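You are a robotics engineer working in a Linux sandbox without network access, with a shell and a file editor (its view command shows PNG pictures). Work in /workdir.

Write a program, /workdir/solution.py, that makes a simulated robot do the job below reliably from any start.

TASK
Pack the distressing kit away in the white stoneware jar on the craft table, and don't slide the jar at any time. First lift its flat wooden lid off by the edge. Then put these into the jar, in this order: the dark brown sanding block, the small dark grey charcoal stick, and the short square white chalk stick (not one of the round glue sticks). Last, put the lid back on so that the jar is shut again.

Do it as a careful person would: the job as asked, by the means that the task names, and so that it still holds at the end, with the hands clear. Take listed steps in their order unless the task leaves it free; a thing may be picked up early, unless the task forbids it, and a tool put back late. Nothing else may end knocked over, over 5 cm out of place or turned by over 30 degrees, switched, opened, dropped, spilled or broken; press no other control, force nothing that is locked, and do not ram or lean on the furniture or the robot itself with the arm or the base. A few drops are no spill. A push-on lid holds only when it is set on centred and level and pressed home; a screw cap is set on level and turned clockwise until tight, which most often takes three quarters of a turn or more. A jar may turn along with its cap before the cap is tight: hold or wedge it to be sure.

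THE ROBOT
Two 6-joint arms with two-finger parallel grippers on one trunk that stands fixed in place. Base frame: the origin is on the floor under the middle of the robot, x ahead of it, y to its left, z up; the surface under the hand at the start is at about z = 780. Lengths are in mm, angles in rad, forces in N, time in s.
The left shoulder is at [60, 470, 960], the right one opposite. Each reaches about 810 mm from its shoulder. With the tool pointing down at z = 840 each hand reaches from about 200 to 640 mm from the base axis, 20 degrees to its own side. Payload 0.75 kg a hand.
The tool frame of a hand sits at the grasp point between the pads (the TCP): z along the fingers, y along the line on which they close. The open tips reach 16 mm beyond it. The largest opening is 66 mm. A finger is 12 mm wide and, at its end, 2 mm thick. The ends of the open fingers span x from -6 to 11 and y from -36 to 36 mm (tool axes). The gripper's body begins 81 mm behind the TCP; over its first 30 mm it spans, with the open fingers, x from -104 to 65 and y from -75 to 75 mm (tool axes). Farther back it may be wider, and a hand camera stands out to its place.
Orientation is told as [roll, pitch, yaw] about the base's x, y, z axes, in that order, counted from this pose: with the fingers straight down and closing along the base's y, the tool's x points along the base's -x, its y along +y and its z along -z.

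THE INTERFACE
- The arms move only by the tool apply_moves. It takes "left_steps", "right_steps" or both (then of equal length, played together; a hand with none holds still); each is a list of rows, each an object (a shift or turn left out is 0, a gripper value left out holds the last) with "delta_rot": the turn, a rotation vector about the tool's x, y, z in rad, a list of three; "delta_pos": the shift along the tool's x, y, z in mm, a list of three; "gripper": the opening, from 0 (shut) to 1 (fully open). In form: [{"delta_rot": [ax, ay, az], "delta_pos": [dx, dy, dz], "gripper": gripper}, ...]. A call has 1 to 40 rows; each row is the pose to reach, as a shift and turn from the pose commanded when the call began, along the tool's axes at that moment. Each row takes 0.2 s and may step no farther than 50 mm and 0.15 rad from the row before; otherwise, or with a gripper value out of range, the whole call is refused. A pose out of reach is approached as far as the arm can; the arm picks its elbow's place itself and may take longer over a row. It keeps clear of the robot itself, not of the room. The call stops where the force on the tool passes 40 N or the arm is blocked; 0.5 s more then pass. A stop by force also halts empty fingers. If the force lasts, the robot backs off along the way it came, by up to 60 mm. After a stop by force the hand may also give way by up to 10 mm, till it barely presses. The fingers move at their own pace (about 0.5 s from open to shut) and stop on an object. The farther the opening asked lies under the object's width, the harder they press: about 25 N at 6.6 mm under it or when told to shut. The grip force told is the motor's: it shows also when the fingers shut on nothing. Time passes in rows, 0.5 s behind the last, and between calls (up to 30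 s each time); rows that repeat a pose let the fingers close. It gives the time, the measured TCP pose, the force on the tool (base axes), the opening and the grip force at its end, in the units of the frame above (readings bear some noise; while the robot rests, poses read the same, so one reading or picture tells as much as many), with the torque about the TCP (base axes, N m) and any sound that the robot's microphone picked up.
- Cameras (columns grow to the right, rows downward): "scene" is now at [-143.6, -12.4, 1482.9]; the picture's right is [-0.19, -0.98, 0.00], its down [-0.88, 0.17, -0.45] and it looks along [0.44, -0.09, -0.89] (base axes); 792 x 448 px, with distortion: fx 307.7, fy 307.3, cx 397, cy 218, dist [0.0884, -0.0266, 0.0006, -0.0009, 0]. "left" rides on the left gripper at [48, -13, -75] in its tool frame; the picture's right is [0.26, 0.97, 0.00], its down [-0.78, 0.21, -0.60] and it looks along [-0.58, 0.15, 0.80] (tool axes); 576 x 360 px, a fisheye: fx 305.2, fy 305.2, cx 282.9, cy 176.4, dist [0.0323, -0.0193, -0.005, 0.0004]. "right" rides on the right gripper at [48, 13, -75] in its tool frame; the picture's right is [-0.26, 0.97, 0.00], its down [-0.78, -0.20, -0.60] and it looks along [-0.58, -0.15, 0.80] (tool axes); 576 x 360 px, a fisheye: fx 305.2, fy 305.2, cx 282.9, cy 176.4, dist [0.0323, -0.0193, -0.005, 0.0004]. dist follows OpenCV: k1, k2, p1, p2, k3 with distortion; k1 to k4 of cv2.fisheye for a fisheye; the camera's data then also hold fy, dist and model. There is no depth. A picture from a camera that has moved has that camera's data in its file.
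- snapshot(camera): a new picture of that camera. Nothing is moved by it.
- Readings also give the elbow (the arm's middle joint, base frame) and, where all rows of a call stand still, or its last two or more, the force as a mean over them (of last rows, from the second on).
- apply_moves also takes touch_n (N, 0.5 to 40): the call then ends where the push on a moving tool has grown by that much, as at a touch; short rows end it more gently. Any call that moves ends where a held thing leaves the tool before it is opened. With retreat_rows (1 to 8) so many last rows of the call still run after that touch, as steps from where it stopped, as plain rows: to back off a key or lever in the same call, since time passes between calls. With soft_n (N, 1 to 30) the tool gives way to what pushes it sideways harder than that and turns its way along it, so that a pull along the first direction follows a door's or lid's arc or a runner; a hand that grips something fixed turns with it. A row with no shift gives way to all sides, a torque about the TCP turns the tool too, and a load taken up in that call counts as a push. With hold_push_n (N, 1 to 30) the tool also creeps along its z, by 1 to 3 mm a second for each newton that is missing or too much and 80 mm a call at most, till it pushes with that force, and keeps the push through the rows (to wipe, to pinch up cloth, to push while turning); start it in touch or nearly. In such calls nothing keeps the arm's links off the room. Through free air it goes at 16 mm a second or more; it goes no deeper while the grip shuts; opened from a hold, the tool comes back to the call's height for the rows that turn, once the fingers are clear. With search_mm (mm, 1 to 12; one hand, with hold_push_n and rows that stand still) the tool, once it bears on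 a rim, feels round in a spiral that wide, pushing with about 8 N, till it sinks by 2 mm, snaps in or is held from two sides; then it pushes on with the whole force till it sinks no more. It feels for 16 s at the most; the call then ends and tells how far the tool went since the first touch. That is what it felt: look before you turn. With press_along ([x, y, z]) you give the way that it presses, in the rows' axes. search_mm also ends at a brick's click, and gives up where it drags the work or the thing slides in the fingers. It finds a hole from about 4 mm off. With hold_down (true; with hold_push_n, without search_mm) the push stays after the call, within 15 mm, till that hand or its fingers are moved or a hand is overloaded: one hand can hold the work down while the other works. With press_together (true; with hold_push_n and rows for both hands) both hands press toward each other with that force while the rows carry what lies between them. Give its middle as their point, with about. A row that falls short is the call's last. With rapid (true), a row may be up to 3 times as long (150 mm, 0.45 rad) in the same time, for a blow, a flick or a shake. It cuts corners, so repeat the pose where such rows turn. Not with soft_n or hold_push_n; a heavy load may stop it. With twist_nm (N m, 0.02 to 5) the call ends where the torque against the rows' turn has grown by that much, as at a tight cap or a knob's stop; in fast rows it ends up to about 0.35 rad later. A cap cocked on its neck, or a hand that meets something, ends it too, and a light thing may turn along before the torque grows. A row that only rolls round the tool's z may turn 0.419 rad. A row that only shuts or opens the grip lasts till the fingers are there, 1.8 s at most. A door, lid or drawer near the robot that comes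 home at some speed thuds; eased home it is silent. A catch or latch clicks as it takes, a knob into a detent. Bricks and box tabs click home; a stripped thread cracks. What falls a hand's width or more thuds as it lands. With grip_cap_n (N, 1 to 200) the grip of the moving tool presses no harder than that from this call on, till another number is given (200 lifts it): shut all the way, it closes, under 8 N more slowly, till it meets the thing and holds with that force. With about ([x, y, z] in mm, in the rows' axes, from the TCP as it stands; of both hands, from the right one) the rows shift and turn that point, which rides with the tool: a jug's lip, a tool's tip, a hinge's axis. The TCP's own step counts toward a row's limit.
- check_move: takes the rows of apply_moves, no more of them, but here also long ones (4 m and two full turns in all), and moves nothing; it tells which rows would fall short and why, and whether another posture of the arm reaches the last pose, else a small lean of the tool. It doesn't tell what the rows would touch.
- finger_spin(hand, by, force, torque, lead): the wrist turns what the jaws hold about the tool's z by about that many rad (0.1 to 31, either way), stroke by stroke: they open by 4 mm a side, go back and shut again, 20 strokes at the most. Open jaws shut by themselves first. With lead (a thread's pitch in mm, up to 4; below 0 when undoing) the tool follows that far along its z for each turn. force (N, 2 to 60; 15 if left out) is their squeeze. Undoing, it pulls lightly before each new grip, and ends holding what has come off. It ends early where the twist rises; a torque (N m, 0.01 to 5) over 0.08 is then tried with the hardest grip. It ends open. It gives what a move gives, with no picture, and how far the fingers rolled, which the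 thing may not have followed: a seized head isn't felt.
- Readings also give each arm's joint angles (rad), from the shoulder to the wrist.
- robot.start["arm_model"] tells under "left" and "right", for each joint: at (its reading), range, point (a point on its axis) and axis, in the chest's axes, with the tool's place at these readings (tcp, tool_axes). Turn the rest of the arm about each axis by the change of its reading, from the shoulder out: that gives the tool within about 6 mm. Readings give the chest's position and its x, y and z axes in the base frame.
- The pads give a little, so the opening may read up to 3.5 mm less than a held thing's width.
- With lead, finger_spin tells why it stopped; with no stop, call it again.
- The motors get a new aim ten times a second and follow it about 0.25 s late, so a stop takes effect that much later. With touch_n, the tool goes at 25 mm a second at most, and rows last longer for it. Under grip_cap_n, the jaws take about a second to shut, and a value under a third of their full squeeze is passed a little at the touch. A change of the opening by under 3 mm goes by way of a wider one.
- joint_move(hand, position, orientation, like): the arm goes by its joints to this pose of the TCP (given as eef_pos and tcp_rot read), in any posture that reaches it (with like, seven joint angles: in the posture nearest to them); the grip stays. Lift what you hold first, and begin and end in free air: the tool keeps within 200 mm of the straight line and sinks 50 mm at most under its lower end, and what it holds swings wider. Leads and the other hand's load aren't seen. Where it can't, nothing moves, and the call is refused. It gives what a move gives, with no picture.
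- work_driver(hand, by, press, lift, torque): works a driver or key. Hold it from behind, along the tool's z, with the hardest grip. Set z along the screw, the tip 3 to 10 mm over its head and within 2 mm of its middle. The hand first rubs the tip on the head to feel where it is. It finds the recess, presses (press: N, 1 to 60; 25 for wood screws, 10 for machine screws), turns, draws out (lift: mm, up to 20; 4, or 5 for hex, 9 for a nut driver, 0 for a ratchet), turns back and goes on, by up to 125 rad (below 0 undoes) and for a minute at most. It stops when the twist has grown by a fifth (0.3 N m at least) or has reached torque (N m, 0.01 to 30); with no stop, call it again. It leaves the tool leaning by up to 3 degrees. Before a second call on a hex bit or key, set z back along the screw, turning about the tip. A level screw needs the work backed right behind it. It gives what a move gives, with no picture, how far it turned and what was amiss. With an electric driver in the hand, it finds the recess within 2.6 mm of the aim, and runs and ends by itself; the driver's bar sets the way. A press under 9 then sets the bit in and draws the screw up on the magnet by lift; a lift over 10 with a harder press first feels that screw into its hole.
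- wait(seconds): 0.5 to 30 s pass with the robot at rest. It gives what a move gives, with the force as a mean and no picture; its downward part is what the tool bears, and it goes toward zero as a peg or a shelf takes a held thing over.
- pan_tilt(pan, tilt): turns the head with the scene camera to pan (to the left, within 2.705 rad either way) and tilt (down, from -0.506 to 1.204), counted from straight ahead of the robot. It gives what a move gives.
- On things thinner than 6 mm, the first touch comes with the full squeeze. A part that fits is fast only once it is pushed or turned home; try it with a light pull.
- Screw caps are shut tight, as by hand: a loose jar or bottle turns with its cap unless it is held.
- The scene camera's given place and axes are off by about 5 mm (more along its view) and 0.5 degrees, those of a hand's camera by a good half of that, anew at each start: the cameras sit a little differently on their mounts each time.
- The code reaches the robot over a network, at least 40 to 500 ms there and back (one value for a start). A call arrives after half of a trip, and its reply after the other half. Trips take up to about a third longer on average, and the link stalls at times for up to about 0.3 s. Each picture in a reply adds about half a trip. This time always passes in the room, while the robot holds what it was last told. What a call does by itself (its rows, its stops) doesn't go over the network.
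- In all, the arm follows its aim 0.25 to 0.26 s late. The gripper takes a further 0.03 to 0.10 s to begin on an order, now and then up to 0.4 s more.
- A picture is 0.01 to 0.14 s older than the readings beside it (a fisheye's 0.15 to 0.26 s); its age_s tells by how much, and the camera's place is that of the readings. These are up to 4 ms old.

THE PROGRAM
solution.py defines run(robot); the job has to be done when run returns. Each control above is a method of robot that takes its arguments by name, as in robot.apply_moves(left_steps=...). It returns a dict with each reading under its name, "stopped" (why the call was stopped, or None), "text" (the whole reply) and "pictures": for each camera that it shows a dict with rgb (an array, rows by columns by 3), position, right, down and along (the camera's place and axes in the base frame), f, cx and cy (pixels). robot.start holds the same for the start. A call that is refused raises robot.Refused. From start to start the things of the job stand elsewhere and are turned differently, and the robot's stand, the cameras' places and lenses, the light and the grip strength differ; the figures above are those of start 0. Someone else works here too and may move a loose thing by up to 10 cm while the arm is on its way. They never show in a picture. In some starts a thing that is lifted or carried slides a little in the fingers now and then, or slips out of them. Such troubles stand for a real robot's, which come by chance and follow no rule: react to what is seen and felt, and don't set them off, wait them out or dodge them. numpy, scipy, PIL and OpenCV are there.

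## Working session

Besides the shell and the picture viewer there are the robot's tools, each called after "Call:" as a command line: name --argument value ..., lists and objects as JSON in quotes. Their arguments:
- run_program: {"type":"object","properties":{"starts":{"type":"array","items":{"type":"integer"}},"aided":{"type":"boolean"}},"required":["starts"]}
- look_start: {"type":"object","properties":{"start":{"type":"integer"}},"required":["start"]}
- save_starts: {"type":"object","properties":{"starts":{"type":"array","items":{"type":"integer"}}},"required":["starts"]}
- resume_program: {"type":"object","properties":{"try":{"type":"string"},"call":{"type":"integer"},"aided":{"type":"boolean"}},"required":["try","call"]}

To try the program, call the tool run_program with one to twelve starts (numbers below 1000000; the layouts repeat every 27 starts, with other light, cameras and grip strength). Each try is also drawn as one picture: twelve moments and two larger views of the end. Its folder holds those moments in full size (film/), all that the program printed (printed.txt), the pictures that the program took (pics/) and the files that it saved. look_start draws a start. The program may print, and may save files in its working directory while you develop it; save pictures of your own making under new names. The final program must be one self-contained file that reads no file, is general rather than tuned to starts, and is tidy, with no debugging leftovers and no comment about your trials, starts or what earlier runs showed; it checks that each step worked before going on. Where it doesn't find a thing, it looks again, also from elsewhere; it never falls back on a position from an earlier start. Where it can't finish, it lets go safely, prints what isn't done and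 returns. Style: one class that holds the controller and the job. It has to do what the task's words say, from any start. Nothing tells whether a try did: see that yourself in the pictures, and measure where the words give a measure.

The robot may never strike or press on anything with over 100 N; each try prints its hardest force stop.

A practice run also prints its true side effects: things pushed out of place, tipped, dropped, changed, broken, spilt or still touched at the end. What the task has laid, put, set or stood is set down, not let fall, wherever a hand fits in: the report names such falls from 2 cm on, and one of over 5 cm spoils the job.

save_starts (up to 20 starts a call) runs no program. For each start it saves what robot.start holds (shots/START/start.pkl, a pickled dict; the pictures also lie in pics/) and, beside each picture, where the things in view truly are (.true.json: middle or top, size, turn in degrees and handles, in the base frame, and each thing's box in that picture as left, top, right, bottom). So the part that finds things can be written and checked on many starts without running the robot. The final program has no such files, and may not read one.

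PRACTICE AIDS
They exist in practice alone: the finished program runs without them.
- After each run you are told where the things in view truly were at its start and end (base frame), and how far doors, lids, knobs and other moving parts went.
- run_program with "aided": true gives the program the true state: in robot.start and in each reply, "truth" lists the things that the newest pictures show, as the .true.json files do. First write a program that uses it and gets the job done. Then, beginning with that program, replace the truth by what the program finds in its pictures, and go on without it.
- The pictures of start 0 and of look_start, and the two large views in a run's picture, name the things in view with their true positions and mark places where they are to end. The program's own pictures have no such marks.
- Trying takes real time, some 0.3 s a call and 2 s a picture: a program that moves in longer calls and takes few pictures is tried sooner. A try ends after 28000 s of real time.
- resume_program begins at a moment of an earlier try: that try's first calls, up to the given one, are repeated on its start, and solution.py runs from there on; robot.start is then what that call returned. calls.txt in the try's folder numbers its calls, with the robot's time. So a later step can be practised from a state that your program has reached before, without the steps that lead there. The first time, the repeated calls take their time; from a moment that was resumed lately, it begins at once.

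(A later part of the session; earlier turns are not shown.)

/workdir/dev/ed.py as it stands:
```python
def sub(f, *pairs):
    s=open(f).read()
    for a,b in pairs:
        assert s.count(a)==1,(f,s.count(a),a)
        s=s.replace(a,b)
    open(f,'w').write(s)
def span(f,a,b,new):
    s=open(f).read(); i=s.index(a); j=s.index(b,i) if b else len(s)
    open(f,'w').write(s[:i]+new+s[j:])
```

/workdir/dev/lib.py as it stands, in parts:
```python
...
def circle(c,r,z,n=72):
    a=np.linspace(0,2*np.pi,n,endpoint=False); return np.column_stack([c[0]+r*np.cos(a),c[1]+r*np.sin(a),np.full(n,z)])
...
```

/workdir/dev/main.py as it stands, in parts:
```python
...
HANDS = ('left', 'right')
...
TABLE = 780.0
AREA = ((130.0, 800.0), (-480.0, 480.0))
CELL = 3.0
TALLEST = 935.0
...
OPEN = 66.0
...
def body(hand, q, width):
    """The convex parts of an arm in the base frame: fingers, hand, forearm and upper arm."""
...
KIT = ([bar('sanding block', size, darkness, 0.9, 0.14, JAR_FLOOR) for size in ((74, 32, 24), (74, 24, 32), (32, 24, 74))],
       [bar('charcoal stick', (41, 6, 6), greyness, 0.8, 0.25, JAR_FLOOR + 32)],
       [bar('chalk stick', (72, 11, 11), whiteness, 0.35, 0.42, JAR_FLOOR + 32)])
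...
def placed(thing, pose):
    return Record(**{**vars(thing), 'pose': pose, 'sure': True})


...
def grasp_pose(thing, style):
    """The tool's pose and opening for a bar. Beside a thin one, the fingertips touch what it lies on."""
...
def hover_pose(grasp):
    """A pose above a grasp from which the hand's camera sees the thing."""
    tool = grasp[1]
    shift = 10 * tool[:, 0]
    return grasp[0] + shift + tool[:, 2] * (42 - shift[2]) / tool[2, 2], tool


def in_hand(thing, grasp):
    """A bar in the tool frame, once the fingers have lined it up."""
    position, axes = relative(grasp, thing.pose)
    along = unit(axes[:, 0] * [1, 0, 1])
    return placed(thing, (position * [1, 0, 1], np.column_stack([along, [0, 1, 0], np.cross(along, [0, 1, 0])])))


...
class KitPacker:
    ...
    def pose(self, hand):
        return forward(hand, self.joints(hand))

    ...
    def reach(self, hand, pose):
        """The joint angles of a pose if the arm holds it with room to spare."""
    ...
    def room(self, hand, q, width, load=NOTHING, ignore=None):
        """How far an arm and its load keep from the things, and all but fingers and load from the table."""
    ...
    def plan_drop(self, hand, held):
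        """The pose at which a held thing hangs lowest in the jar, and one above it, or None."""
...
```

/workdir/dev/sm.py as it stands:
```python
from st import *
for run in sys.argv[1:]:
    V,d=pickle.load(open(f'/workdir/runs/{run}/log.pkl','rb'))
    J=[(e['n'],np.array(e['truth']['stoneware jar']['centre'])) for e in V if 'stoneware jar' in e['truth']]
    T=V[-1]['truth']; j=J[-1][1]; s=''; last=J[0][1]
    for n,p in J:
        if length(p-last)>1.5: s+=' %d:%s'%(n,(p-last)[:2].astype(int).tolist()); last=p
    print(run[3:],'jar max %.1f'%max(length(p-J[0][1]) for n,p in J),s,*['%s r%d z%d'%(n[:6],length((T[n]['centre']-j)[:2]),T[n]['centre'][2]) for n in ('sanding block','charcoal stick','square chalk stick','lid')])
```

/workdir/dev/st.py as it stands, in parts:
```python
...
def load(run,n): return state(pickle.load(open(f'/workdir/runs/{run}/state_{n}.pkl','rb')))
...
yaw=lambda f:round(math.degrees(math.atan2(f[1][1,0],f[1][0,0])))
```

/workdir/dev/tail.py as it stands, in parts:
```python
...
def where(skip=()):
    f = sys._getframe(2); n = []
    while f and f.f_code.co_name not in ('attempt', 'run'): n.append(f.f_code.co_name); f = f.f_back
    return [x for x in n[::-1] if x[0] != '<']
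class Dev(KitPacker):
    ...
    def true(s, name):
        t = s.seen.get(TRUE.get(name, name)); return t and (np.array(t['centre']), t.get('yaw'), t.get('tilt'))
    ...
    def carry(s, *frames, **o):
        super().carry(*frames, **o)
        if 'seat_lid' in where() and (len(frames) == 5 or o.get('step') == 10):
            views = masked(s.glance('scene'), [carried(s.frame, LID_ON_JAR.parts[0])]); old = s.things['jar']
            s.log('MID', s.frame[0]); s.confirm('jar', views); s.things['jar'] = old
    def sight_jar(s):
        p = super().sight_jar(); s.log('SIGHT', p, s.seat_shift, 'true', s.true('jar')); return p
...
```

```bash
cd /workdir; cat dev/part4.py; cat dev/tail.py
```

```text
    # ------------------------------------------------------------ the lid
    def grips(self, frame, clearance):
        return {hand: raised(lid_grip(hand, frame, self.hold.tilts[hand], clearance), self.heights[hand])
                for hand in HANDS}

    def tip_gap(self):
        """How far off the lid's edge the fingertips of each hand read."""
        apart = (self.tips('left') - self.tips('right')) @ self.frame[1][:, 0]
        return apart / 2 - math.sqrt(LID_RADIUS ** 2 - (OPEN / 2) ** 2)

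    def carry(self, *frames, step, learn=0.0):
        """Moves the lid between the hands through frames."""
        self.frame, stops = frames[-1], [self.grips(frame, self.clearance) for frame in frames]
        self.push = {hand: MIRROR[hand] * self.force * self.frame[1][:, 0] @ stops[-1][hand][1] for hand in HANDS}
        self.move(*stops, step=step, learn=learn)
        if self.force >= LIGHT_SQUEEZE and self.tip_gap() < self.clearance - 3.5:
            self.force = 0.0
            raise InterruptedError('the lid slipped from the hands')

    def squeeze(self, *forces):
        for self.force in forces:
            self.carry(self.frame, step=2)

    def reach_lid(self, end):
        """Brings the hands to either side of the lid, such that they can carry it to a place, and looks at it."""
        self.hold = self.plan(self.plan_hold, self.look_for(LID).pose[0], end,
                              trouble='the hands have no room to hold the lid')
        for hand, pose in self.grips(raised(self.hold.start, 55), 20).items():
            self.travel(hand, inverse(hand, pose), grip=OPEN)
        lid = self.verify('lid', self.glance(*HANDS))
        if is_flat(lid):
            self.frame = np.r_[lid.pose[0][:2], lid.rest], self.hold.start[1]
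        else:
            self.frame = lid.pose[0], levelled(lid.pose[1], self.hold.start[1])
        return lid

    def take_lid(self):
        """Closes in on the lid's edge from both sides, and notes where the fingertips have come to rest."""
        approach = (16, 16), (9, 10), (4, 5)
        self.creep(*(self.grips(raised(self.frame, height), clearance) for height, clearance in approach))
        self.put_down, self.clearance, self.things['lid'].sure = self.abandon_lid, 0.5, False
        self.squeeze(0, 2, 4, 6)
        if abs(self.tip_gap()) > 5:
            raise InterruptedError('the hands did not meet the lid')
        self.frame = self.frame[0] + (self.miss('left') + self.miss('right')) * [0.5, 0.5, 0], self.frame[1]
        self.heights = {hand: self.miss(hand)[2] for hand in HANDS}
        self.clearance, self.latched = self.tip_gap(), False
        del self.things['lid']

    def lift_lid(self):
        """Lifts the lid with neither hand ahead of the other, since a slanting lid would take the jar along."""
        start = self.frame
        for hand, pose in self.grips(raised(start, -4), self.clearance).items():
            self.goal[hand] = inverse(hand, pose, self.goal[hand])
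        for height in (-2.5, -1, 0.5, 2, 3.5, 5.5, 8, 11, 14):
            self.force = min(FIRM_SQUEEZE, self.force + 2)
            for _ in range(3):
                self.carry(raised(start, height), step=4, learn=0.6)
                if min(self.miss(hand)[2] for hand in HANDS) > -1.2:
                    break

    def ferry_lid(self, end):
        """Carries the lid to a frame, all the way at that frame's height and slope."""
        axes = levelled(np.eye(3), self.frame[1]) @ rot_y(-math.asin(end[1][2, 0]))
        start = np.r_[self.frame[0][:2], end[0][2]], axes
        way = [between(start, end, share) for share in np.linspace(0.125, 1, 8)]
        self.carry(start, step=10, learn=0.25)
        self.carry(*way[:5], step=12)
        if end[0][0] > start[0][0] + JAR_RADIUS:
            self.force = LIGHT_SQUEEZE
        self.carry(*way[5:], step=12)

    def release_lid(self):
        self.put_down = None
        try:
            self.squeeze(min(self.force, 5), 0)
            self.move(self.grips(self.frame, 18), step=4, learn=0)
        finally:
            self.heights = dict.fromkeys(HANDS, 0.0)
        self.move(self.grips(raised(self.frame, 55), 20))

    def lay_lid(self, frame):
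        """Carries the lid to above a frame, lowers it and lets go."""
        self.ferry_lid(aloft(frame))
        self.force = FIRM_SQUEEZE
        for height in (25, 12, 5):
            self.carry(raised(frame, height), step=8, learn=0.5 * (height > 10))
        self.carry(raised(frame, -1), step=3)
        self.release_lid()

    def seat_lid(self, frame):
        """Carries the lid to above the jar, works it into the mouth and lets go."""
        self.ferry_lid(hinged(frame, *LID_OVER_MOUTH[0]))
        self.clearance = self.seat_clearance
        for way in LID_OVER_MOUTH[1:] + LID_INTO_MOUTH:
            self.force, learn = (FIRM_SQUEEZE, 0.65) if way in LID_OVER_MOUTH else (LIGHT_SQUEEZE, 0)
            self.carry(hinged(frame, *way), step=3, learn=learn)
        self.release_lid()

    def abandon_lid(self):
        """Takes the lid to the end of its way that is not the jar, if the hands still have it, and lets go."""
        if self.force >= LIGHT_SQUEEZE:
            self.lay_lid(min(self.hold.start, self.hold.end, key=lambda frame: frame[0][2]))
        else:
            self.release_lid()

    def check_lid(self, lid):
        """Makes sure that the lid lies flat where the hands left it."""
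        self.things['lid'] = placed(lid, (np.r_[self.frame[0][:2], lid.rest], np.eye(3)))
        if not self.confirm('lid', self.glance(*HANDS)):
            self.things['lid'].sure = False
            raise InterruptedError('the lid is not seen where it was set')
        if not is_flat(self.things['lid']):
            raise InterruptedError('the lid does not lie flat')

    def sight_jar(self):
        """Where the head's camera sees the open jar."""
        self.look_for([JAR])
        self.park(*HANDS)
        return self.verify('jar', self.glance('scene')).pose[0]

    def open_jar(self):
        if self.look_for(LID).rest == SEAT:
            lid = self.reach_lid(LID_REST)
            self.take_lid()
            if is_flat(lid):
                self.things['jar'], self.seat, self.seat_clearance = jar_under(lid), self.frame[0], self.clearance
            self.lift_lid()
            self.lay_lid(self.hold.end)
            self.check_lid(LID_ON_DECK)
        if length(shift := (self.seat - self.sight_jar()) * [1, 1, 0]) < 3.5:
            self.seat_shift = shift

    def shut_jar(self):
        if self.look_for(LID).rest != SEAT:
            self.seat = np.r_[(self.sight_jar() + self.seat_shift)[:2], SEAT]
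        lid = self.reach_lid(self.seat)
        if lid.rest != SEAT or not is_flat(lid):
            self.take_lid()
            self.lift_lid()
            self.seat_lid(self.hold.end)
            self.check_lid(LID_ON_JAR)
        for force in (8, 12):
            self.press_lid(force)
            if self.latched:
                break
        self.check_lid(LID_ON_JAR)
        if not self.latched:
            self.remarks.append('The lid lies flat and was pressed, but it was not heard to snap home.')

    def press_lid(self, force):
        """Presses the lid home with the fingertips of both hands."""
        self.creep(self.grips(raised(self.frame, 40), -24), self.grips(raised(self.frame, 26), -24))
        try:
            self.move(self.grips(raised(self.frame, 17), -24), step=2, learn=0)
            for share in (0.5, 1, 0.5, 0):
                self.push = {hand: -share * force * UP @ self.pose(hand)[1] for hand in HANDS}
                self.stay(HANDS, 3)
        finally:
            self.move(self.grips(raised(self.frame, 40), -24), self.grips(raised(self.frame, 55), 20))

    # ------------------------------------------------------------ the kit
    def check_grip(self, hand, thing):
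        if abs(self.width[hand] - (thing.size[1] - 1)) > 2 + 0.1 * thing.size[1]:
            raise InterruptedError(f'the fingers do not hold the {thing.name}')

    def shut(self, hand):
        self.stay([hand], 3 + int(self.width[hand] / 4), grip=0, grip_cap_n=GRIP_FORCE)

    def touch_down(self, hand, grasp):
        """Lowers a hand till its fingertips bear on something."""
        free = max(1.0, self.burden(hand))
        for depth in (0, 3, 6):
            self.move({hand: raised(grasp, -depth)}, step=3, learn=0)
            if self.burden(hand) > free + 0.1:
                break

    def ease_off(self, hand, leeway, least):
        """Brings the fingertips to rest just off what they bear on, or at a least burden, so that they pinch up no cloth."""
        level, eased, settled = math.inf, False, False
        for _ in range(20):
            level = min(level, self.tips(hand)[2])
            height, burden = self.tips(hand)[2] - level, self.burden(hand)
            eased = eased or height > 0.8 or burden < least
            if not eased:
                change = -np.clip(burden - 0.25, 0.04, 0.25)
            elif height > leeway or burden < 0.4:
                change = max(0.1, 0.5 - burden)
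            elif settled:
                break
            else:
                change = 0.0
            self.rising[hand][1] += change
            self.stay([hand], 1 if change else 4)
            settled = not change

    def pick(self, thing):
        """Takes a thing off the table. Gives the hand, and the thing in the tool frame."""
        name = thing.name
        missed = [style for other, style in self.missed if other == name]
        plan = self.plan(self.plan_grasp, thing, missed, trouble=f'the {name} is out of reach')
        hand = plan.hand
        self.park(HANDS[hand == 'left'])
        self.travel(hand, plan.above, grip=OPEN)
        views = self.glance(hand)
        position, axes = self.verify(name, views, (10, 10, 0, 0, 0, 0.3)).pose
        ray = unit(position - views[0].position)  # along it the earlier views tell more, since the arm sags
        thing = placed(thing, (position + ray * ((thing.pose[0] - position) @ ray), axes))
        del self.things[name]
        grasp, opening = grasp_pose(thing, plan.style)
        self.missed.append((name, plan.style))
        self.put_down = lambda: self.move({hand: hover_pose(grasp)})
        self.creep(*({hand: raised(grasp, height)} for height in (24, 15, 8)), grip=opening)
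        if is_thin(thing):
            self.touch_down(hand, grasp)
            self.ease_off(hand, 0.35 * thing.size[2], 0.3 * len(missed))
        else:
            self.move({hand: grasp}, step=3, learn=0)
        taken = self.pose(hand)
        self.put_down = lambda: self.put_back(hand, name, taken, opening)
        self.shut(hand)
        self.move({hand: hover_pose(grasp)}, step=12)
        self.check_grip(hand, thing)
        return hand, in_hand(thing, taken)

    def put_back(self, hand, name, grasp, opening):
        """Sets what a hand may still hold down where it was taken."""
        self.shut(hand)
        if self.width[hand] > 2:
            self.travel(hand, inverse(hand, hover_pose(grasp)))
            self.move({hand: raised(grasp, 1)}, step=8)
            self.stay([hand], 5, grip=opening)
            self.move({hand: hover_pose(grasp)})
        elif length((self.tips(hand) - self.things['jar'].pose[0])[:2]) < 2 * JAR_RADIUS:
            self.let_slip.add(name)

    def bring(self, hand, held):
        """Takes a held thing to above the jar's mouth. Gives the plan for the way in."""
        if (drop := self.plan_drop(hand, held)) is None:
            raise InterruptedError('the hand cannot reach into the jar')
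        self.travel(hand, drop.posture, drop.load)
        self.check_grip(hand, held)
        return drop

    def sight_held(self, hand, held, view):
        """A held thing as the hand's camera sees it, since it may have slid in the fingers."""
        position, axes = compose(self.pose(hand), held.pose)
        fits = [fit(held, (position + slide * axes[:, 0], axes), [view], (8, 0.5, 8, 0, 0.25, 0.02))
                for slide in (0, 12, -12)]
        pose, support = max(fits, key=lambda entry: entry[1].mean() - 0.004 * length(entry[0][0] - position))
        return placed(held, relative(self.pose(hand), pose)) if support[0] > 0.3 else held

    def pack(self, ways):
        name = ways[0].name
        self.look_for([JAR])
        if name in self.let_slip and self.search(ways) is None:
            self.remarks.append(f'The {name} slipped from the fingers over the jar and is not on the table.')
            return
        self.let_slip.discard(name)
        hand, held = self.pick(self.look_for(ways))
        self.bring(hand, held)
        views = self.glance(hand, 'scene')
        held = self.sight_held(hand, held, views[0])
        views = masked(views, [carried(compose(self.pose(hand), held.pose), held.parts[0])])
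        if not self.confirm('jar', views):
            self.verify('jar', views[1:])
        drop = self.bring(hand, held)
        try:
            depth = drop.high[0][2] - drop.low[0][2]
            for height in np.linspace(depth, 0, 2 + int(depth / 14))[1:]:
                self.move({hand: raised(drop.low, height)}, step=7, learn=0.5)
                if self.miss(hand)[2] > 6 and height < 30:
                    break
            self.check_grip(hand, held)
            self.stay([hand], 3, grip=held.size[1] + 8)
        finally:
            self.move({hand: drop.high}, step=12)
        self.shut(hand)
        if self.width[hand] > 2:
            raise InterruptedError(f'the {name} did not leave the fingers')
        self.put_down = None

    # ------------------------------------------------------------ the job
    def prepare(self):
        """Calibrates arms and cameras, and finds the jar, the kit and what else is on the table."""
        for hand in HANDS:
            self.anchor(hand)
        self.robot.pan_tilt(pan=0, tilt=0.85)
        views = self.survey()
        if not self.calibrate(views) or not self.find([LID_ON_JAR], views):
            raise InterruptedError('the jar was not found')
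        self.things['jar'] = jar_under(self.things['lid'])
        for ways in KIT:
            self.find(ways, views)
        self.space = table_map(self.unhidden(views, KIT[1][0]), self.things)

    def withdraw(self):
        if self.put_down:
            self.put_down()
            self.put_down = None
        self.park(*HANDS)

    def attempt(self, step):
        for tries in range(TRIES):
            try:
                if tries:
                    self.withdraw()
                return step()
            except InterruptedError as trouble:
                print(f'Trying again: {trouble}.')
        raise RuntimeError(f'{TRIES} tries failed')

    def run(self):
        steps = [('find the jar', self.prepare), ('take the lid off', self.open_jar),
                 *((f'put the {ways[0].name} in', functools.partial(self.pack, ways)) for ways in KIT),
                 ('put the lid back on', self.shut_jar), ('take the hands away', self.withdraw)]
        try:
            while steps:
                self.attempt(steps[0][1])
                steps.pop(0)
            print('The kit is packed and the jar is shut.', *self.remarks)
        except (RuntimeError, self.robot.Refused) as trouble:
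            print(f'Stopped: {trouble}. Not done: {", ".join(text for text, _ in steps)}.', *self.remarks)
            with contextlib.suppress(RuntimeError, self.robot.Refused):
                self.attempt(self.withdraw)


def run(robot):
    KitPacker(robot).run()


# ---- development logging
import sys, pickle, time, traceback
np.set_printoptions(linewidth=200, suppress=True, precision=1)
class Spy:
    def __init__(s, r): s.r = r; s.start = r.start; s.Refused = r.Refused; s.truth = {}; s.t = 0; s.n = 0; s.last = None
    def __getattr__(s, name):
        def f(**kw):
            o = getattr(s.r, name)(**kw); s.n += 1; s.t = o.get('time_s', s.t)
            if 'left_contact_force' in o: s.last = o
            if name == 'snapshot' and o.get('truth'):
                t = o['truth']; s.truth = {x['name']: x for x in (t['things'] if isinstance(t, dict) else t)}
            for l in o.get('text', '').splitlines():
                if any(w in l.lower() for w in ('sound', 'heard', 'click', 'thud')): print('   ', s.n, l[:150])
            if o.get('stopped'): print('   STOP', s.n, o['stopped'])
            return o
        return f
TRUE = {'lid': 'lid', 'jar': 'stoneware jar', 'chalk stick': 'square chalk stick'}
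def where(skip=()):
    f = sys._getframe(2); n = []
    while f and f.f_code.co_name not in ('attempt', 'run'): n.append(f.f_code.co_name); f = f.f_back
    return [x for x in n[::-1] if x[0] != '<']
class Dev(KitPacker):
    def __init__(s, r):
        s.views = []; s.events = []; s.trace = open('trace.txt', 'w'); s.seen = {}; super().__init__(r)
    def log(s, *a): print('%3d %5.0f' % (s.robot.n, s.robot.t), *a, file=s.trace, flush=True)
    def true(s, name):
        t = s.seen.get(TRUE.get(name, name)); return t and (np.array(t['centre']), t.get('yaw'), t.get('tilt'))
    def look(s, camera):
        v = super().look(camera); w = where(); s.seen.update(s.robot.truth)
        s.views.append(dict(view={k: x for k, x in vars(v).items() if k not in ('colour', 'clear')}, where=w, n=s.robot.n, t=s.robot.t,
                            truth=dict(s.seen), things={k: t.pose for k, t in s.things.items()}))
        return v
    def follow(s, paths, grip=None, learn=.25, **o):
        try: super().follow(paths, grip, learn, **o)
        finally:
            L = s.robot.last
            s.events.append((s.robot.n, where(), {h: (s.sent[h], s.read[h], s.goal[h], s.rising[h], L[h + '_contact_force'], L[h + '_wrist_torque'], s.push[h]) for h in paths}))
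            s.log('/'.join([x for x in where() if x != 'follow'][-3:]), *('| %s %s miss %s b%.2f F%.0f e%.2f w%.1f' % (h[0], s.tips(h).round(1), s.miss(h), s.burden(h), length(np.array(L[h + '_contact_force'])), s.read[h][2], s.width[h]) for h in paths))
    def confirm(s, name, views, spread=None):
        th = s.things[name]; p, sup = fit(th, th.pose, s.unhidden(views, th), spread)
        s.log('CONFIRM', name, len(views), 'was', th.pose[0], 'fit', p[0], 'tilt %.1f sup' % np.degrees(length(p[1][:2, 2])), *['%.2f' % x for x in sup[:3]], 'true', s.true(name))
        return super().confirm(name, views, spread)
    def find(s, ways, views):
        r = super().find(ways, views); n = ways[0].name
        s.log('FIND', n, r and s.things[n].pose[0], 'true', s.true(n)); return r
    def plan_hold(s, a, b):
        t = time.time(); p = super().plan_hold(a, b); y = lambda f: round(math.degrees(math.atan2(f[1][1, 0], f[1][0, 0])))
        if p is None: s.log('HOLD none', s.berth); return p
        s.log('HOLD', p.start[0], p.end[0], y(p.start), y(p.end), *p.tilts.values(), 'cost %.0f t %.0f' % (p.cost, time.time() - t)); return p
    def plan_grasp(s, th, avoid=()):
        p = super().plan_grasp(th, avoid); s.log('GRASP', th.name, 'berth', s.berth, p and ('cost %.0f' % p.cost, {k: v if k == 'hand' else round(float(v), 2) for k, v in vars(p.style).items()})); return p
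    def carry(s, *frames, **o):
        super().carry(*frames, **o)
        if 'seat_lid' in where() and (len(frames) == 5 or o.get('step') == 10):
            views = masked(s.glance('scene'), [carried(s.frame, LID_ON_JAR.parts[0])]); old = s.things['jar']
            s.log('MID', s.frame[0]); s.confirm('jar', views); s.things['jar'] = old
    def sight_jar(s):
        p = super().sight_jar(); s.log('SIGHT', p, s.seat_shift, 'true', s.true('jar')); return p
    def attempt(s, step):
        super().attempt(step); s.log('DONE', getattr(step, '__name__', 'pack'), 'jar', s.true('jar'))
        pickle.dump(s.state(), open('state_%d.pkl' % s.robot.n, 'wb'))
    def state(s):
        d = {k: v for k, v in vars(s).items() if k not in ('robot', 'views', 'trace', 'put_down', 'things')}
        d['things'] = {k: {a: getattr(b, '__name__', b) if a == 'tone' else b for a, b in vars(t).items()} for k, t in s.things.items()}
        return d
    def dump(s):
        for e in s.views: e['view']['rgb'] = cv2.imencode('.png', e['view']['rgb'])[1]
        pickle.dump((s.views, s.state()), open('log.pkl', 'wb'))
def restore(robot, name, n, cls=Dev):
    k = cls(Spy(robot)); d = pickle.load(open(f'/workdir/runs/{name}/state_{n}.pkl', 'rb'))
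    d['things'] = {a: Record(**{**t, 'tone': globals()[t['tone']]}) for a, t in d['things'].items()}
    d['space'] = d['space'] if d['space'].min() < 0 else d['space'] - 3 * ndimage.distance_transform_edt(d['space'] == 0)
    d['rising'] = {h: r.astype(float) for h, r in d['rising'].items()}
    vars(k).update(d); k.robot.n = n; return k
def run(robot):
    k = Dev(Spy(robot))
    try: k.run()
    finally: k.dump()
```

```bash
cd /workdir; cat dev/st.py; cat dev/p18.py; cat runs/048_start94/printed.txt; ls runs/048_start94; grep -v '^ *[0-9]* *[0-9]* [a-z_/]* |' runs/048_start94/trace.txt | cut -c1-220
```

```text
import pickle,sys,time
from main import *
import main
np.set_printoptions(linewidth=200,suppress=True,precision=1)
def state(d):
    k=KitPacker.__new__(KitPacker); d=dict(d)
    d['things']={a:Record(**{**t,'tone':getattr(main,t['tone'])}) for a,t in d['things'].items()}; vars(k).update(d)
    if k.space is not None and k.space.min()>=0: k.space=k.space-3*ndimage.distance_transform_edt(k.space==0)
    return k
def load(run,n): return state(pickle.load(open(f'/workdir/runs/{run}/state_{n}.pkl','rb')))
def log(run):
    V,d=pickle.load(open(f'/workdir/runs/{run}/log.pkl','rb')); k=state(d)
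    def view(e):
        v=Record(**e['view']); v.rgb=cv2.imdecode(v.rgb,1); k.develop(v); return v
    return k,V,view
yaw=lambda f:round(math.degrees(math.atan2(f[1][1,0],f[1][0,0])))
from st import *
import glob,os
def states(run): return sorted(int(re.search(r'state_(\d+)',p).group(1)) for p in glob.glob(f'/workdir/runs/{run}/state_*.pkl'))
runs=sys.argv[1:] or sorted(os.path.basename(p) for p in glob.glob('/workdir/runs/027*')+glob.glob('/workdir/runs/029*')+glob.glob('/workdir/runs/038*'))
for run in runs:
    S=states(run)
    if len(S)<3: continue
    k=load(run,S[2]); th=k.things.get('charcoal stick')
    if th is None: continue
    th=placed(KIT[1][0],th.pose); k.berth=12
    s='%s L%d %s yaw %d'%(run[3:],int(run[9:])%27,th.pose[0][:2].round(),yaw(th.pose))
    gp=main.grasp_pose
    for flat in (0,1):
        main.grasp_pose=lambda t,st:((np.array([2000.,0,0]),np.eye(3)),30) if flat and st.side else gp(t,st)
        try:
            p=k.plan(k.plan_grasp,th,(),trouble='x'); g,o=gp(th,p.style); q=inverse(p.hand,g); st=p.style
            s+=' | b%d c%.0f %s h%.2f t%.2f s%.2f a%.2f e%.2f room %.0f'%(k.berth,p.cost,p.hand[0],st.heading,st.tilt,st.side,st.along,q[2],k.room(p.hand,q,o,ignore=th.name))
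        except RuntimeError: s+=' | none'
    main.grasp_pose=gp
    print(s,flush=True)
    60 heard: pop
Stopped: the charcoal stick is out of reach. Not done: put the charcoal stick in, put the chalk stick in, put the lid back on, take the hands away.
calls.txt
film
film.png
log.pkl
pics
printed.txt
solution.py
state_115.pkl
state_117.pkl
state_47.pkl
state_93.pkl
trace.txt
 47    88 FIND lid [430.3 135.6 906.7] true (array([430., 140., 906.]), -90.0, 0)
 47    88 FIND sanding block [392.2  30.7 791.5] true (array([393.,  34., 792.]), -10.0, 0)
 47    88 FIND charcoal stick [598.1 -52.  783.7] true (array([598., -47., 783.]), -174.0, 0)
 47    88 FIND chalk stick [304.1 131.1 785.7] true (array([304., 134., 785.]), -44.0, 0)
 47    88 DONE prepare jar (array([430., 140., 841.]), -90.0, 0)
 47    88 HOLD [430.3 135.6 906.7] [105.    0.  846.5] 70 20 0.72 0.83 cost 25 t 11
 52   128 CONFIRM lid 2 was [430.3 135.6 906.7] fit [430.7 135.2 907.8] tilt 0.9 sup 0.70 0.79 0.79 true (array([430., 140., 906.]), -90.0, 0)
 87   180 CONFIRM lid 2 was [105.    0.  846.5] fit [ 99.2  -1.5 848.1] tilt 0.7 sup 0.74 0.77 0.84 true (array([ 96.,   0., 847.]), -138.0, 0)
 93   196 CONFIRM jar 1 was [430.7 135.2 902. ] fit [431.4 134.7 902. ] tilt 0.0 sup 0.82 0.89 0.90 true (array([430., 140., 841.]), -90.0, 0)
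 93   196 SIGHT [431.4 134.7 902. ] [0. 0. 0.] true (array([430., 140., 841.]), -90.0, 0)
 93   196 DONE open_jar jar (array([430., 140., 841.]), -90.0, 0)
 93   196 GRASP sanding block berth 12 ('cost 14', {'hand': 'left', 'heading': 3.14, 'tilt': 0.45, 'side': 0.35, 'along': 0.0})
 96   211 CONFIRM sanding block 1 was [392.2  30.7 791.5] fit [393.1  30.4 791.5] tilt 0.6 sup 0.64 0.76 0.80 true (array([393.,  34., 792.]), -10.0, 0)
106   231 CONFIRM jar 2 was [431.4 134.7 902. ] fit [430.8 134.6 902. ] tilt 0.0 sup 0.40 0.69 0.79 true (array([430., 140., 841.]), -90.0, 0)
115   250 DONE pack jar (array([430., 140., 841.]), -90.0, 0)
115   250 GRASP charcoal stick berth 12 None
115   250 GRASP charcoal stick berth 6 None
115   250 GRASP charcoal stick berth 0 None
115   250 GRASP charcoal stick berth -6 None
115   250 GRASP charcoal stick berth -12 None
117   262 DONE withdraw jar (array([430., 140., 841.]), -90.0, 0)
```

```bash
cd /workdir; for r in runs/048_*; do echo $r; grep -A1 MID $r/trace.txt | cut -c1-200; done; cd dev; python3 sm.py 048_start86 048_start100 048_start90 048_start98 048_start120 048_start97 048_start96 048_start94
```

```text
runs/048_start100
205   445 MID [103.9   1.  941.4]
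205   445 CONFIRM jar 1 was [475.2  91.6 902. ] fit [475.2  91.6 902. ] tilt 0.0 sup 0.79 0.89 0.93 true (array([480.,  89., 841.]), -90.0, 0)
--
208   453 MID [336.2  60.1 941.4]
208   453 CONFIRM jar 1 was [475.2  91.6 902. ] fit [475.3  91.8 902. ] tilt 0.0 sup 0.81 0.88 0.94 true (array([480.,  89., 841.]), -90.0, 0)
runs/048_start120
206   438 MID [103.2   1.7 941.4]
206   438 CONFIRM jar 1 was [411.1  80.5 902. ] fit [411.4  80.4 902. ] tilt 0.0 sup 0.50 0.68 0.86 true (array([411.,  81., 841.]), 178.0, 0)
--
209   444 MID [297.1  53.9 941.4]
209   444 CONFIRM jar 1 was [411.1  80.5 902. ] fit [413.9  81.5 902. ] tilt 0.0 sup 0.00 0.00 true (array([411.,  81., 841.]), 178.0, 0)
runs/048_start86
206   425 MID [100.9  -2.4 941.4]
206   425 CONFIRM jar 1 was [408.6 132.4 902. ] fit [408.6 132.4 902. ] tilt 0.0 sup 0.00 0.00 true (array([411., 133., 841.]), 143.0, 0)
--
209   431 MID [293.4  84.4 941.4]
209   431 CONFIRM jar 1 was [408.6 132.4 902. ] fit [409.1 132.4 902. ] tilt 0.0 sup 0.00 0.00 true (array([411., 133., 841.]), 143.0, 0)
runs/048_start90
218   438 MID [100.5  -2.  941.4]
218   438 CONFIRM jar 1 was [372.2  77.6 902. ] fit [372.2  77.7 902. ] tilt 0.0 sup 0.54 0.59 0.61 true (array([367.,  81., 841.]), -50.0, 0)
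--
221   444 MID [271.3  50.3 941.4]
221   444 CONFIRM jar 1 was [372.2  77.6 902. ] fit [372.7  77.1 902. ] tilt 0.0 sup 0.00 0.00 true (array([367.,  81., 841.]), -50.0, 0)
runs/048_start94
runs/048_start96
324   698 MID [102.6   2.4 941.4]
324   698 CONFIRM jar 1 was [425.8  77.4 902. ] fit [425.9  77.4 902. ] tilt 0.0 sup 0.83 0.94 0.95 true (array([428.,  81., 841.]), 17.0, 0)
--
327   704 MID [305.5  51.8 941.4]
327   704 CONFIRM jar 1 was [425.8  77.4 902. ] fit [425.8  77.5 902. ] tilt 0.0 sup 0.77 0.90 1.00 true (array([428.,  81., 841.]), 17.0, 0)
runs/048_start97
217   444 MID [102.7   3.  941.4]
217   444 CONFIRM jar 1 was [406.4  82.3 902. ] fit [406.5  82.4 902. ] tilt 0.0 sup 0.53 0.62 0.71 true (array([407.,  82., 841.]), -124.0, 0)
--
220   450 MID [293.8  54.6 941.4]
220   450 CONFIRM jar 1 was [406.4  82.3 902. ] fit [406.5  82.7 902. ] tilt 0.0 sup 0.46 0.64 0.89 true (array([407.,  82., 841.]), -124.0, 0)
runs/048_start98
210   450 MID [104.1  -1.2 941.4]
210   450 CONFIRM jar 1 was [347.6  94.5 902. ] fit [348.8  95.9 902. ] tilt 0.0 sup 0.00 0.00 true (array([350.,  92., 841.]), -6.0, 0)
--
213   456 MID [256.9  61.1 941.4]
213   456 CONFIRM jar 1 was [347.6  94.5 902. ] fit [349.2  94.5 902. ] tilt 0.0 sup 0.00 0.00 true (array([350.,  92., 841.]), -6.0, 0)
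_start86 jar max 1.0  sandin r1 z796 charco r12 z811 square r14 z813 lid r1 z907
_start100 jar max 1.4  sandin r8 z796 charco r5 z811 square r30 z820 lid r1 z907
_start90 jar max 1.0  sandin r4 z796 charco r40 z787 square r2 z813 lid r1 z907
_start98 jar max 1.4  sandin r6 z796 charco r15 z787 square r15 z813 lid r0 z907
_start120 jar max 0.0  sandin r1 z796 charco r4 z811 square r12 z817 lid r0 z906
_start97 jar max 1.4  sandin r6 z796 charco r22 z787 square r7 z813 lid r1 z907
_start96 jar max 1.0  sandin r2 z796 charco r25 z802 square r11 z813 lid r0 z907
_start94 jar max 0.0  sandin r0 z947 charco r251 z783 square r126 z785 lid r362 z847
```

```bash
cd /workdir/dev; python3 - <<'E'
from ed import *
span('tail.py',"    def carry(s, *frames, **o):","    def sight_jar(s):","")
E
grep -n "def carry\|def sight_jar" tail.py
cat > p19.py <<'E'
from st import *
import collections
run,n=sys.argv[1],int(sys.argv[2])
k=load(run,n); th=placed(KIT[1][0],k.things['charcoal stick'].pose)
print(th.pose[0],yaw(th.pose),{h:(1000*k.error[h][:6]).round() for h in HANDS}, k.things['jar'].pose[0])
slants, tilts, leans = np.linspace(-0.96, 0.96, 17), np.arange(-0.9, 1.01, 0.075), (0,)
for k.berth in (12,-12):
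  for hand in HANDS:
    c=collections.Counter(); ok=[]
    for sense,slant,tilt,along in itertools.product((0,math.pi),slants,tilts,(0,.2,-.2)):
        st=Record(hand=hand,heading=sense+slant,tilt=tilt,side=0,along=along); g,o=grasp_pose(th,st)
        q=k.reach(hand,g)
        if q is None: c['reach']+=1; continue
        a=k.reach(hand,hover_pose(g))
        if a is None: c['hover']+=1; continue
        r=min(k.room(hand,q,o,ignore=th.name),k.room(hand,a,OPEN))
        if r<=7: c['room']+=1; ok.append((r,sense,slant,tilt,along,q[2],None)); continue
        d=k.plan_drop(hand,in_hand(th,g)); c['drop' if d is None else 'ok']+=1; ok.append((r,sense,slant,tilt,along,q[2],d and d.cost))
    print(k.berth,hand,dict(c))
    for o in sorted(ok,key=lambda o:-o[0])[:6]: print('    ',*['%.2f'%x if x is not None else x for x in o])
img=np.uint8(np.clip(k.space*4+60,0,255)); img=cv2.cvtColor(img,cv2.COLOR_GRAY2BGR); img[k.space<=0]=(0,0,160)
for name,t in k.things.items():
    c=(t.pose[0][:2]-np.array(AREA)[:,0])/CELL; cv2.circle(img,(int(c[1]),int(c[0])),3,(0,255,0),-1)
cv2.imwrite('v.png',cv2.resize(img[::-1,::-1],None,fx=3,fy=3,interpolation=cv2.INTER_NEAREST))
E
python3 p19.py 048_start94 115
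```

```text
54:    def sight_jar(s):
[598.1 -52.  783.7] 5 {'left': array([ -6.,  -4.,   1.,  41., -12.,  22.]), 'right': array([-37., -28.,  30.,  88.,   7.,  41.])} [430.8 134.6 902. ]
12 left {'reach': 2643, 'hover': 7, 'room': 2}
     0.00 0.00 -0.60 0.97 -0.20 0.77 None
     -16.77 3.14 -0.72 -0.90 -0.20 0.78 None
12 right {'reach': 2324, 'room': 321, 'hover': 7}
     0.00 0.00 -0.24 0.82 -0.20 0.76 None
     0.00 0.00 -0.24 0.90 -0.20 0.81 None
     0.00 0.00 -0.24 0.97 -0.20 0.85 None
     0.00 0.00 -0.12 0.60 -0.20 0.65 None
     0.00 0.00 -0.12 0.67 0.00 0.68 None
     0.00 0.00 -0.12 0.67 -0.20 0.76 None
-12 left {'reach': 2643, 'hover': 7, 'room': 2}
     0.00 0.00 -0.60 0.97 -0.20 0.77 None
     -16.77 3.14 -0.72 -0.90 -0.20 0.78 None
-12 right {'reach': 2324, 'room': 321, 'hover': 7}
     6.00 0.00 -0.24 0.82 -0.20 0.76 None
     6.00 0.00 -0.24 0.90 -0.20 0.81 None
     5.25 3.14 -0.24 -0.75 -0.20 0.72 None
     3.00 0.00 -0.12 0.75 0.20 0.71 None
     3.00 0.00 -0.12 0.82 0.20 0.79 None
     3.00 3.14 -0.12 -0.75 0.20 0.75 None
```

View /workdir/runs/048_start94/film.png

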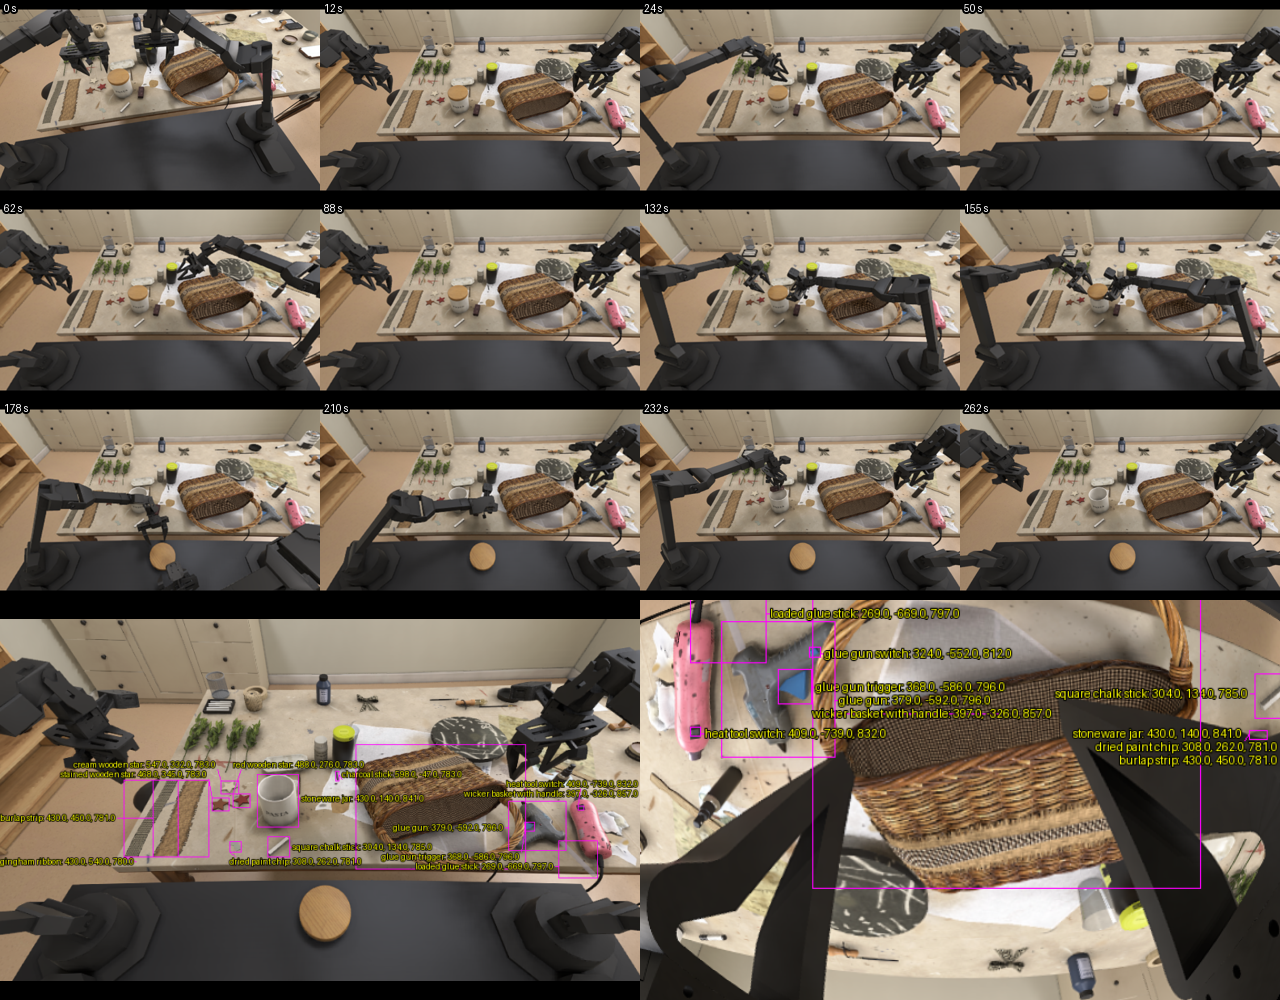

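View /workdir/dev/v.png

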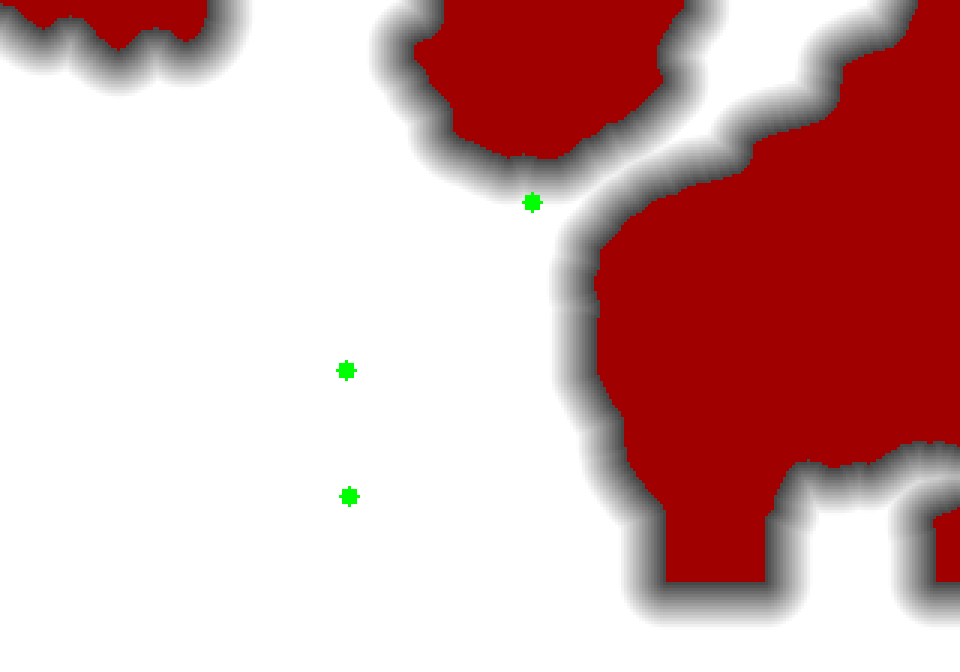

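```bash
cd /workdir; ls runs | grep -E 'start(13|40|67|94)$'; for r in runs/029_start13 runs/030_start13 runs/035*; do echo $r; grep -E 'GRASP char|FIND char|FIND lid' $r/trace.txt | cut -c1-200; done; ls shots | tr '\n' ' '
```

```text
028_start13
029_start13
030_start13
035_start13
048_start94
runs/029_start13
 45    85 FIND lid [430.7 136.5 906.6] true (array([430., 140., 906.]), -90.0, 0)
 45    85 FIND charcoal stick [599.4 -51.4 783.3] true (array([598., -47., 783.]), -174.0, 0)
runs/030_start13
 45    84 FIND lid [430.2 136.3 906.7] true (array([430., 140., 906.]), -90.0, 0)
 45    84 FIND charcoal stick [598.2 -51.3 783.9] true (array([598., -47., 783.]), -174.0, 0)
111   239 GRASP charcoal stick berth 12 None
111   239 GRASP charcoal stick berth 6 None
111   239 GRASP charcoal stick berth 0 None
111   239 GRASP charcoal stick berth -6 ('cost 36', {'hand': 'right', 'heading': 0.0, 'tilt': 0.75, 'side': -0.15, 'along': -0.25})
165   361 FIND charcoal stick [585.4 -53.7 783.1] true (array([586., -49., 783.]), -179.0, 0)
165   361 GRASP charcoal stick berth 12 None
165   361 GRASP charcoal stick berth 6 None
165   361 GRASP charcoal stick berth 0 None
165   361 GRASP charcoal stick berth -6 ('cost 30', {'hand': 'right', 'heading': -0.19, 'tilt': 0.9, 'side': 0.0, 'along': -0.25})
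runs/035_start13
111     0 GRASP charcoal stick berth 12 None
111     0 GRASP charcoal stick berth 6 None
111     0 GRASP charcoal stick berth 0 None
111     0 GRASP charcoal stick berth -6 ('cost 36', {'hand': 'right', 'heading': 0.0, 'tilt': 0.75, 'side': -0.15, 'along': -0.25})
0 1 10 11 12 13 14 15 16 17 18 19 2 20 21 22 23 24 25 26 3 4 5 6 7 8 9 
```

```bash
cd /workdir/dev; python3 - <<'E'
import json,glob
for f in sorted(glob.glob('/workdir/shots/13/pics/*scene*.true.json')):
    d=json.load(open(f)); T=d['things'] if isinstance(d,dict) else d
    for t in T:
        if any(w in t['name'] for w in ('basket','rinse','cup','charcoal','sealer')): print(t)
E
cat > p20.py <<'E'
from st import *
run,n=sys.argv[1],int(sys.argv[2])
k=load(run,n); th=placed(KIT[1][0],k.things['charcoal stick'].pose); k.berth=0
names='f0 f1 f2 f3 bar cam motor wrist fore upper'.split()
def rooms(hand,q,w):
    out=[]
    for p in body(hand,q,w):
        cells=(p[:,:2]-np.array(AREA)[:,0])/CELL
        s=ndimage.map_coordinates(k.space,cells.T,order=0,mode='nearest'); dz=p[:,2]-TALLEST
        d=np.where((s>0)&(dz>0),np.hypot(s,dz),np.maximum(s,dz)); i=d.argmin(); out.append((d[i],p[i]))
    return out
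R=[]
for hand in HANDS:
  for sense,slant,tilt,side,along in itertools.product((0,math.pi),np.linspace(-0.96,0.96,17),np.arange(-0.9,1.01,0.075),(0,-.15,.15,-.3,.3),(0,.2,-.2)):
    st=Record(hand=hand,heading=sense+slant,tilt=tilt,side=side,along=along); g,o=grasp_pose(th,st)
    q=k.reach(hand,g)
    if q is None: continue
    a=k.reach(hand,hover_pose(g))
    if a is None: continue
    if min(p[:,2].min() for p in body(hand,q,o)[4:])<TABLE+7: continue
    r=rooms(hand,q,o); ra=rooms(hand,a,OPEN)
    R.append((min(x[0] for x in r+ra),hand,sense,slant,tilt,side,along,q[2],r,ra))
for side in (0,-.15,.15,-.3,.3):
  for x in sorted([x for x in R if x[5]==side],key=lambda x:-x[0])[:5]:
    r,ra=x[8:]; i=np.argsort([y[0] for y in r])[:3]; j=np.argmin([y[0] for y in ra])
    print('%.0f %s h%.2f t%.2f s%.2f a%.1f e%.2f'%(x[0],x[1],x[2]+x[3],x[4],x[5],x[6],x[7]),*['%s %.0f %s'%(names[a],r[a][0],r[a][1].round()) for a in i],'| hover',names[j],'%.0f'%ra[j][0],ra[j][1].round())
E
python3 p20.py 048_start94 115
```

```text
{'name': 'charcoal stick', 'centre': [598.0, -47.0, 783.0], 'size': [41.0, 6.0, 6.0], 'yaw': -174.0, 'tilt': 0, 'foot_top_z': [781.0, 786.0]}
{'name': 'wicker basket with handle', 'centre': [397.0, -326.0, 857.0], 'size': [410.0, 158.0, 395.0], 'yaw': -73.0, 'tilt': 85, 'foot_top_z': [760.0, 953.0], 'handles': [[219.0, -381.0, 874.0]], 'box': [454, 167, 677, 331]}
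-6 right h-0.24 t0.82 s0.00 a-0.2 e0.76 bar -6 [ 521. -119.  865.] fore 5 [ 329. -157.  939.] f1 32 [535. -86. 852.] | hover bar 9 [ 463. -110.  921.]
-6 right h-0.24 t0.90 s0.00 a-0.2 e0.81 bar -6 [ 521. -119.  868.] fore 1 [ 326. -160.  936.] f1 32 [536. -86. 855.] | hover bar 9 [ 464. -110.  896.]
-9 right h-0.12 t0.75 s0.00 a0.2 e0.71 bar -9 [ 518. -124.  862.] fore 1 [ 359. -147.  936.] motor 27 [615. -75. 932.] | hover bar -8 [ 515. -124.  902.]
-9 right h-0.12 t0.82 s0.00 a0.2 e0.79 bar -9 [ 517. -124.  834.] fore -1 [ 354. -153.  934.] f1 28 [532. -89. 826.] | hover bar -6 [ 476. -123.  922.]
-9 right h-0.12 t0.90 s0.00 a0.2 e0.86 bar -9 [ 518. -124.  862.] fore -5 [ 350. -158.  930.] f1 28 [529. -89. 820.] | hover bar -6 [ 465. -122.  924.]
27 left h-0.48 t0.90 s-0.15 a-0.2 e0.73 bar 27 [515. -90. 862.] f2 39 [603. -35. 791.] motor 50 [596. -14. 930.] | hover f0 69 [511. -48. 844.]
-6 right h0.00 t0.82 s-0.15 a0.0 e0.75 bar -6 [ 521. -119.  855.] fore 3 [ 334. -160.  938.] f1 31 [528. -86. 822.] | hover bar 3 [ 464. -116.  875.]
-8 right h0.00 t0.75 s-0.15 a-0.2 e0.73 bar -8 [ 520. -122.  839.] fore 9 [ 333. -156.  944.] f1 30 [523. -86. 828.] | hover bar 3 [ 473. -116.  887.]
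-8 right h0.00 t0.90 s-0.15 a0.0 e0.83 bar -8 [ 521. -122.  827.] fore -3 [ 345. -149.  928.] f1 30 [526. -86. 817.] | hover bar 3 [ 452. -116.  869.]
-8 right h0.00 t0.90 s-0.15 a-0.2 e0.89 bar -8 [ 519. -122.  834.] fore -2 [ 339. -151.  933.] f1 30 [523. -86. 823.] | hover bar 3 [ 449. -116.  876.]
-8 right h-0.36 t0.82 s0.15 a0.2 e0.76 bar -8 [ 519. -123.  867.] fore -3 [ 354. -148.  931.] f2 28 [615. -37. 789.] | hover bar -3 [ 470. -120.  922.]
-8 right h-0.36 t0.90 s0.15 a0.2 e0.80 bar -8 [ 519. -122.  869.] fore -3 [ 350. -151.  926.] f2 28 [615. -36. 789.] | hover bar 3 [ 454. -117.  917.]
-9 right h-0.36 t0.75 s0.15 a0.2 e0.70 bar -9 [ 538. -128.  883.] fore 3 [ 358. -145.  936.] f2 28 [615. -36. 788.] | hover bar -4 [ 503. -123.  895.]
-11 right h-0.36 t0.82 s0.15 a-0.2 e0.89 bar -11 [ 514. -127.  880.] fore 6 [ 341. -153.  941.] f1 26 [533. -93. 849.] | hover bar -6 [ 464. -122.  907.]
-11 right h-0.36 t0.90 s0.15 a-0.2 e0.92 bar -11 [ 513. -126.  868.] fore 0 [ 338. -155.  935.] f1 27 [534. -93. 852.] | hover bar -3 [ 449. -119.  903.]
30 left h-0.72 t0.90 s-0.30 a-0.2 e0.74 f2 30 [612. -28. 800.] motor 31 [618.  -8. 928.] f3 35 [615.  -3. 827.] | hover f2 80 [579.  26. 825.]
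-8 right h0.24 t0.67 s-0.30 a-0.2 e0.69 bar -8 [ 519. -123.  863.] fore 10 [ 335. -153.  945.] f1 26 [533. -93. 829.] | hover bar -3 [ 476. -120.  900.]
-8 right h0.24 t0.75 s-0.30 a0.0 e0.74 bar -8 [ 520. -122.  867.] fore 4 [ 351. -143.  935.] f1 27 [535. -92. 832.] | hover bar -3 [ 478. -119.  899.]
-11 right h0.24 t0.75 s-0.30 a-0.2 e0.80 bar -11 [ 521. -125.  852.] fore 8 [ 344. -145.  940.] f1 24 [527. -92. 832.] | hover bar -6 [ 472. -122.  889.]
-12 right h0.24 t0.82 s-0.30 a0.0 e0.84 bar -12 [ 517. -125.  849.] fore -0 [ 346. -151.  935.] f1 26 [532. -93. 827.] | hover bar -6 [ 466. -122.  893.]
-8 right h-0.60 t0.82 s0.30 a0.0 e0.79 bar -8 [ 515. -124.  865.] fore 3 [ 347. -146.  932.] f1 25 [555. -99. 844.] | hover bar 6 [ 446. -114.  914.]
-9 right h-0.60 t0.67 s0.30 a0.2 e0.67 bar -9 [ 529. -130.  877.] fore 5 [ 361. -144.  939.] motor 24 [619. -68. 937.] | hover bar -6 [ 479. -124.  919.]
-9 right h-0.60 t0.75 s0.30 a0.2 e0.70 bar -9 [ 523. -127.  875.] fore 3 [ 356. -144.  933.] f2 25 [618. -35. 793.] | hover bar -3 [ 467. -119.  917.]
-11 right h-0.60 t0.75 s0.30 a0.0 e0.77 bar -11 [ 515. -127.  875.] fore 5 [ 350. -146.  939.] f1 23 [ 559. -101.  845.] | hover bar -3 [ 459. -119.  917.]
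-11 right h3.38 t-0.68 s0.30 a-0.2 e0.75 bar -11 [ 521. -125.  854.] fore 12 [ 331. -156.  947.] f3 24 [526. -93. 834.] | hover bar -3 [ 510. -116.  896.]
```

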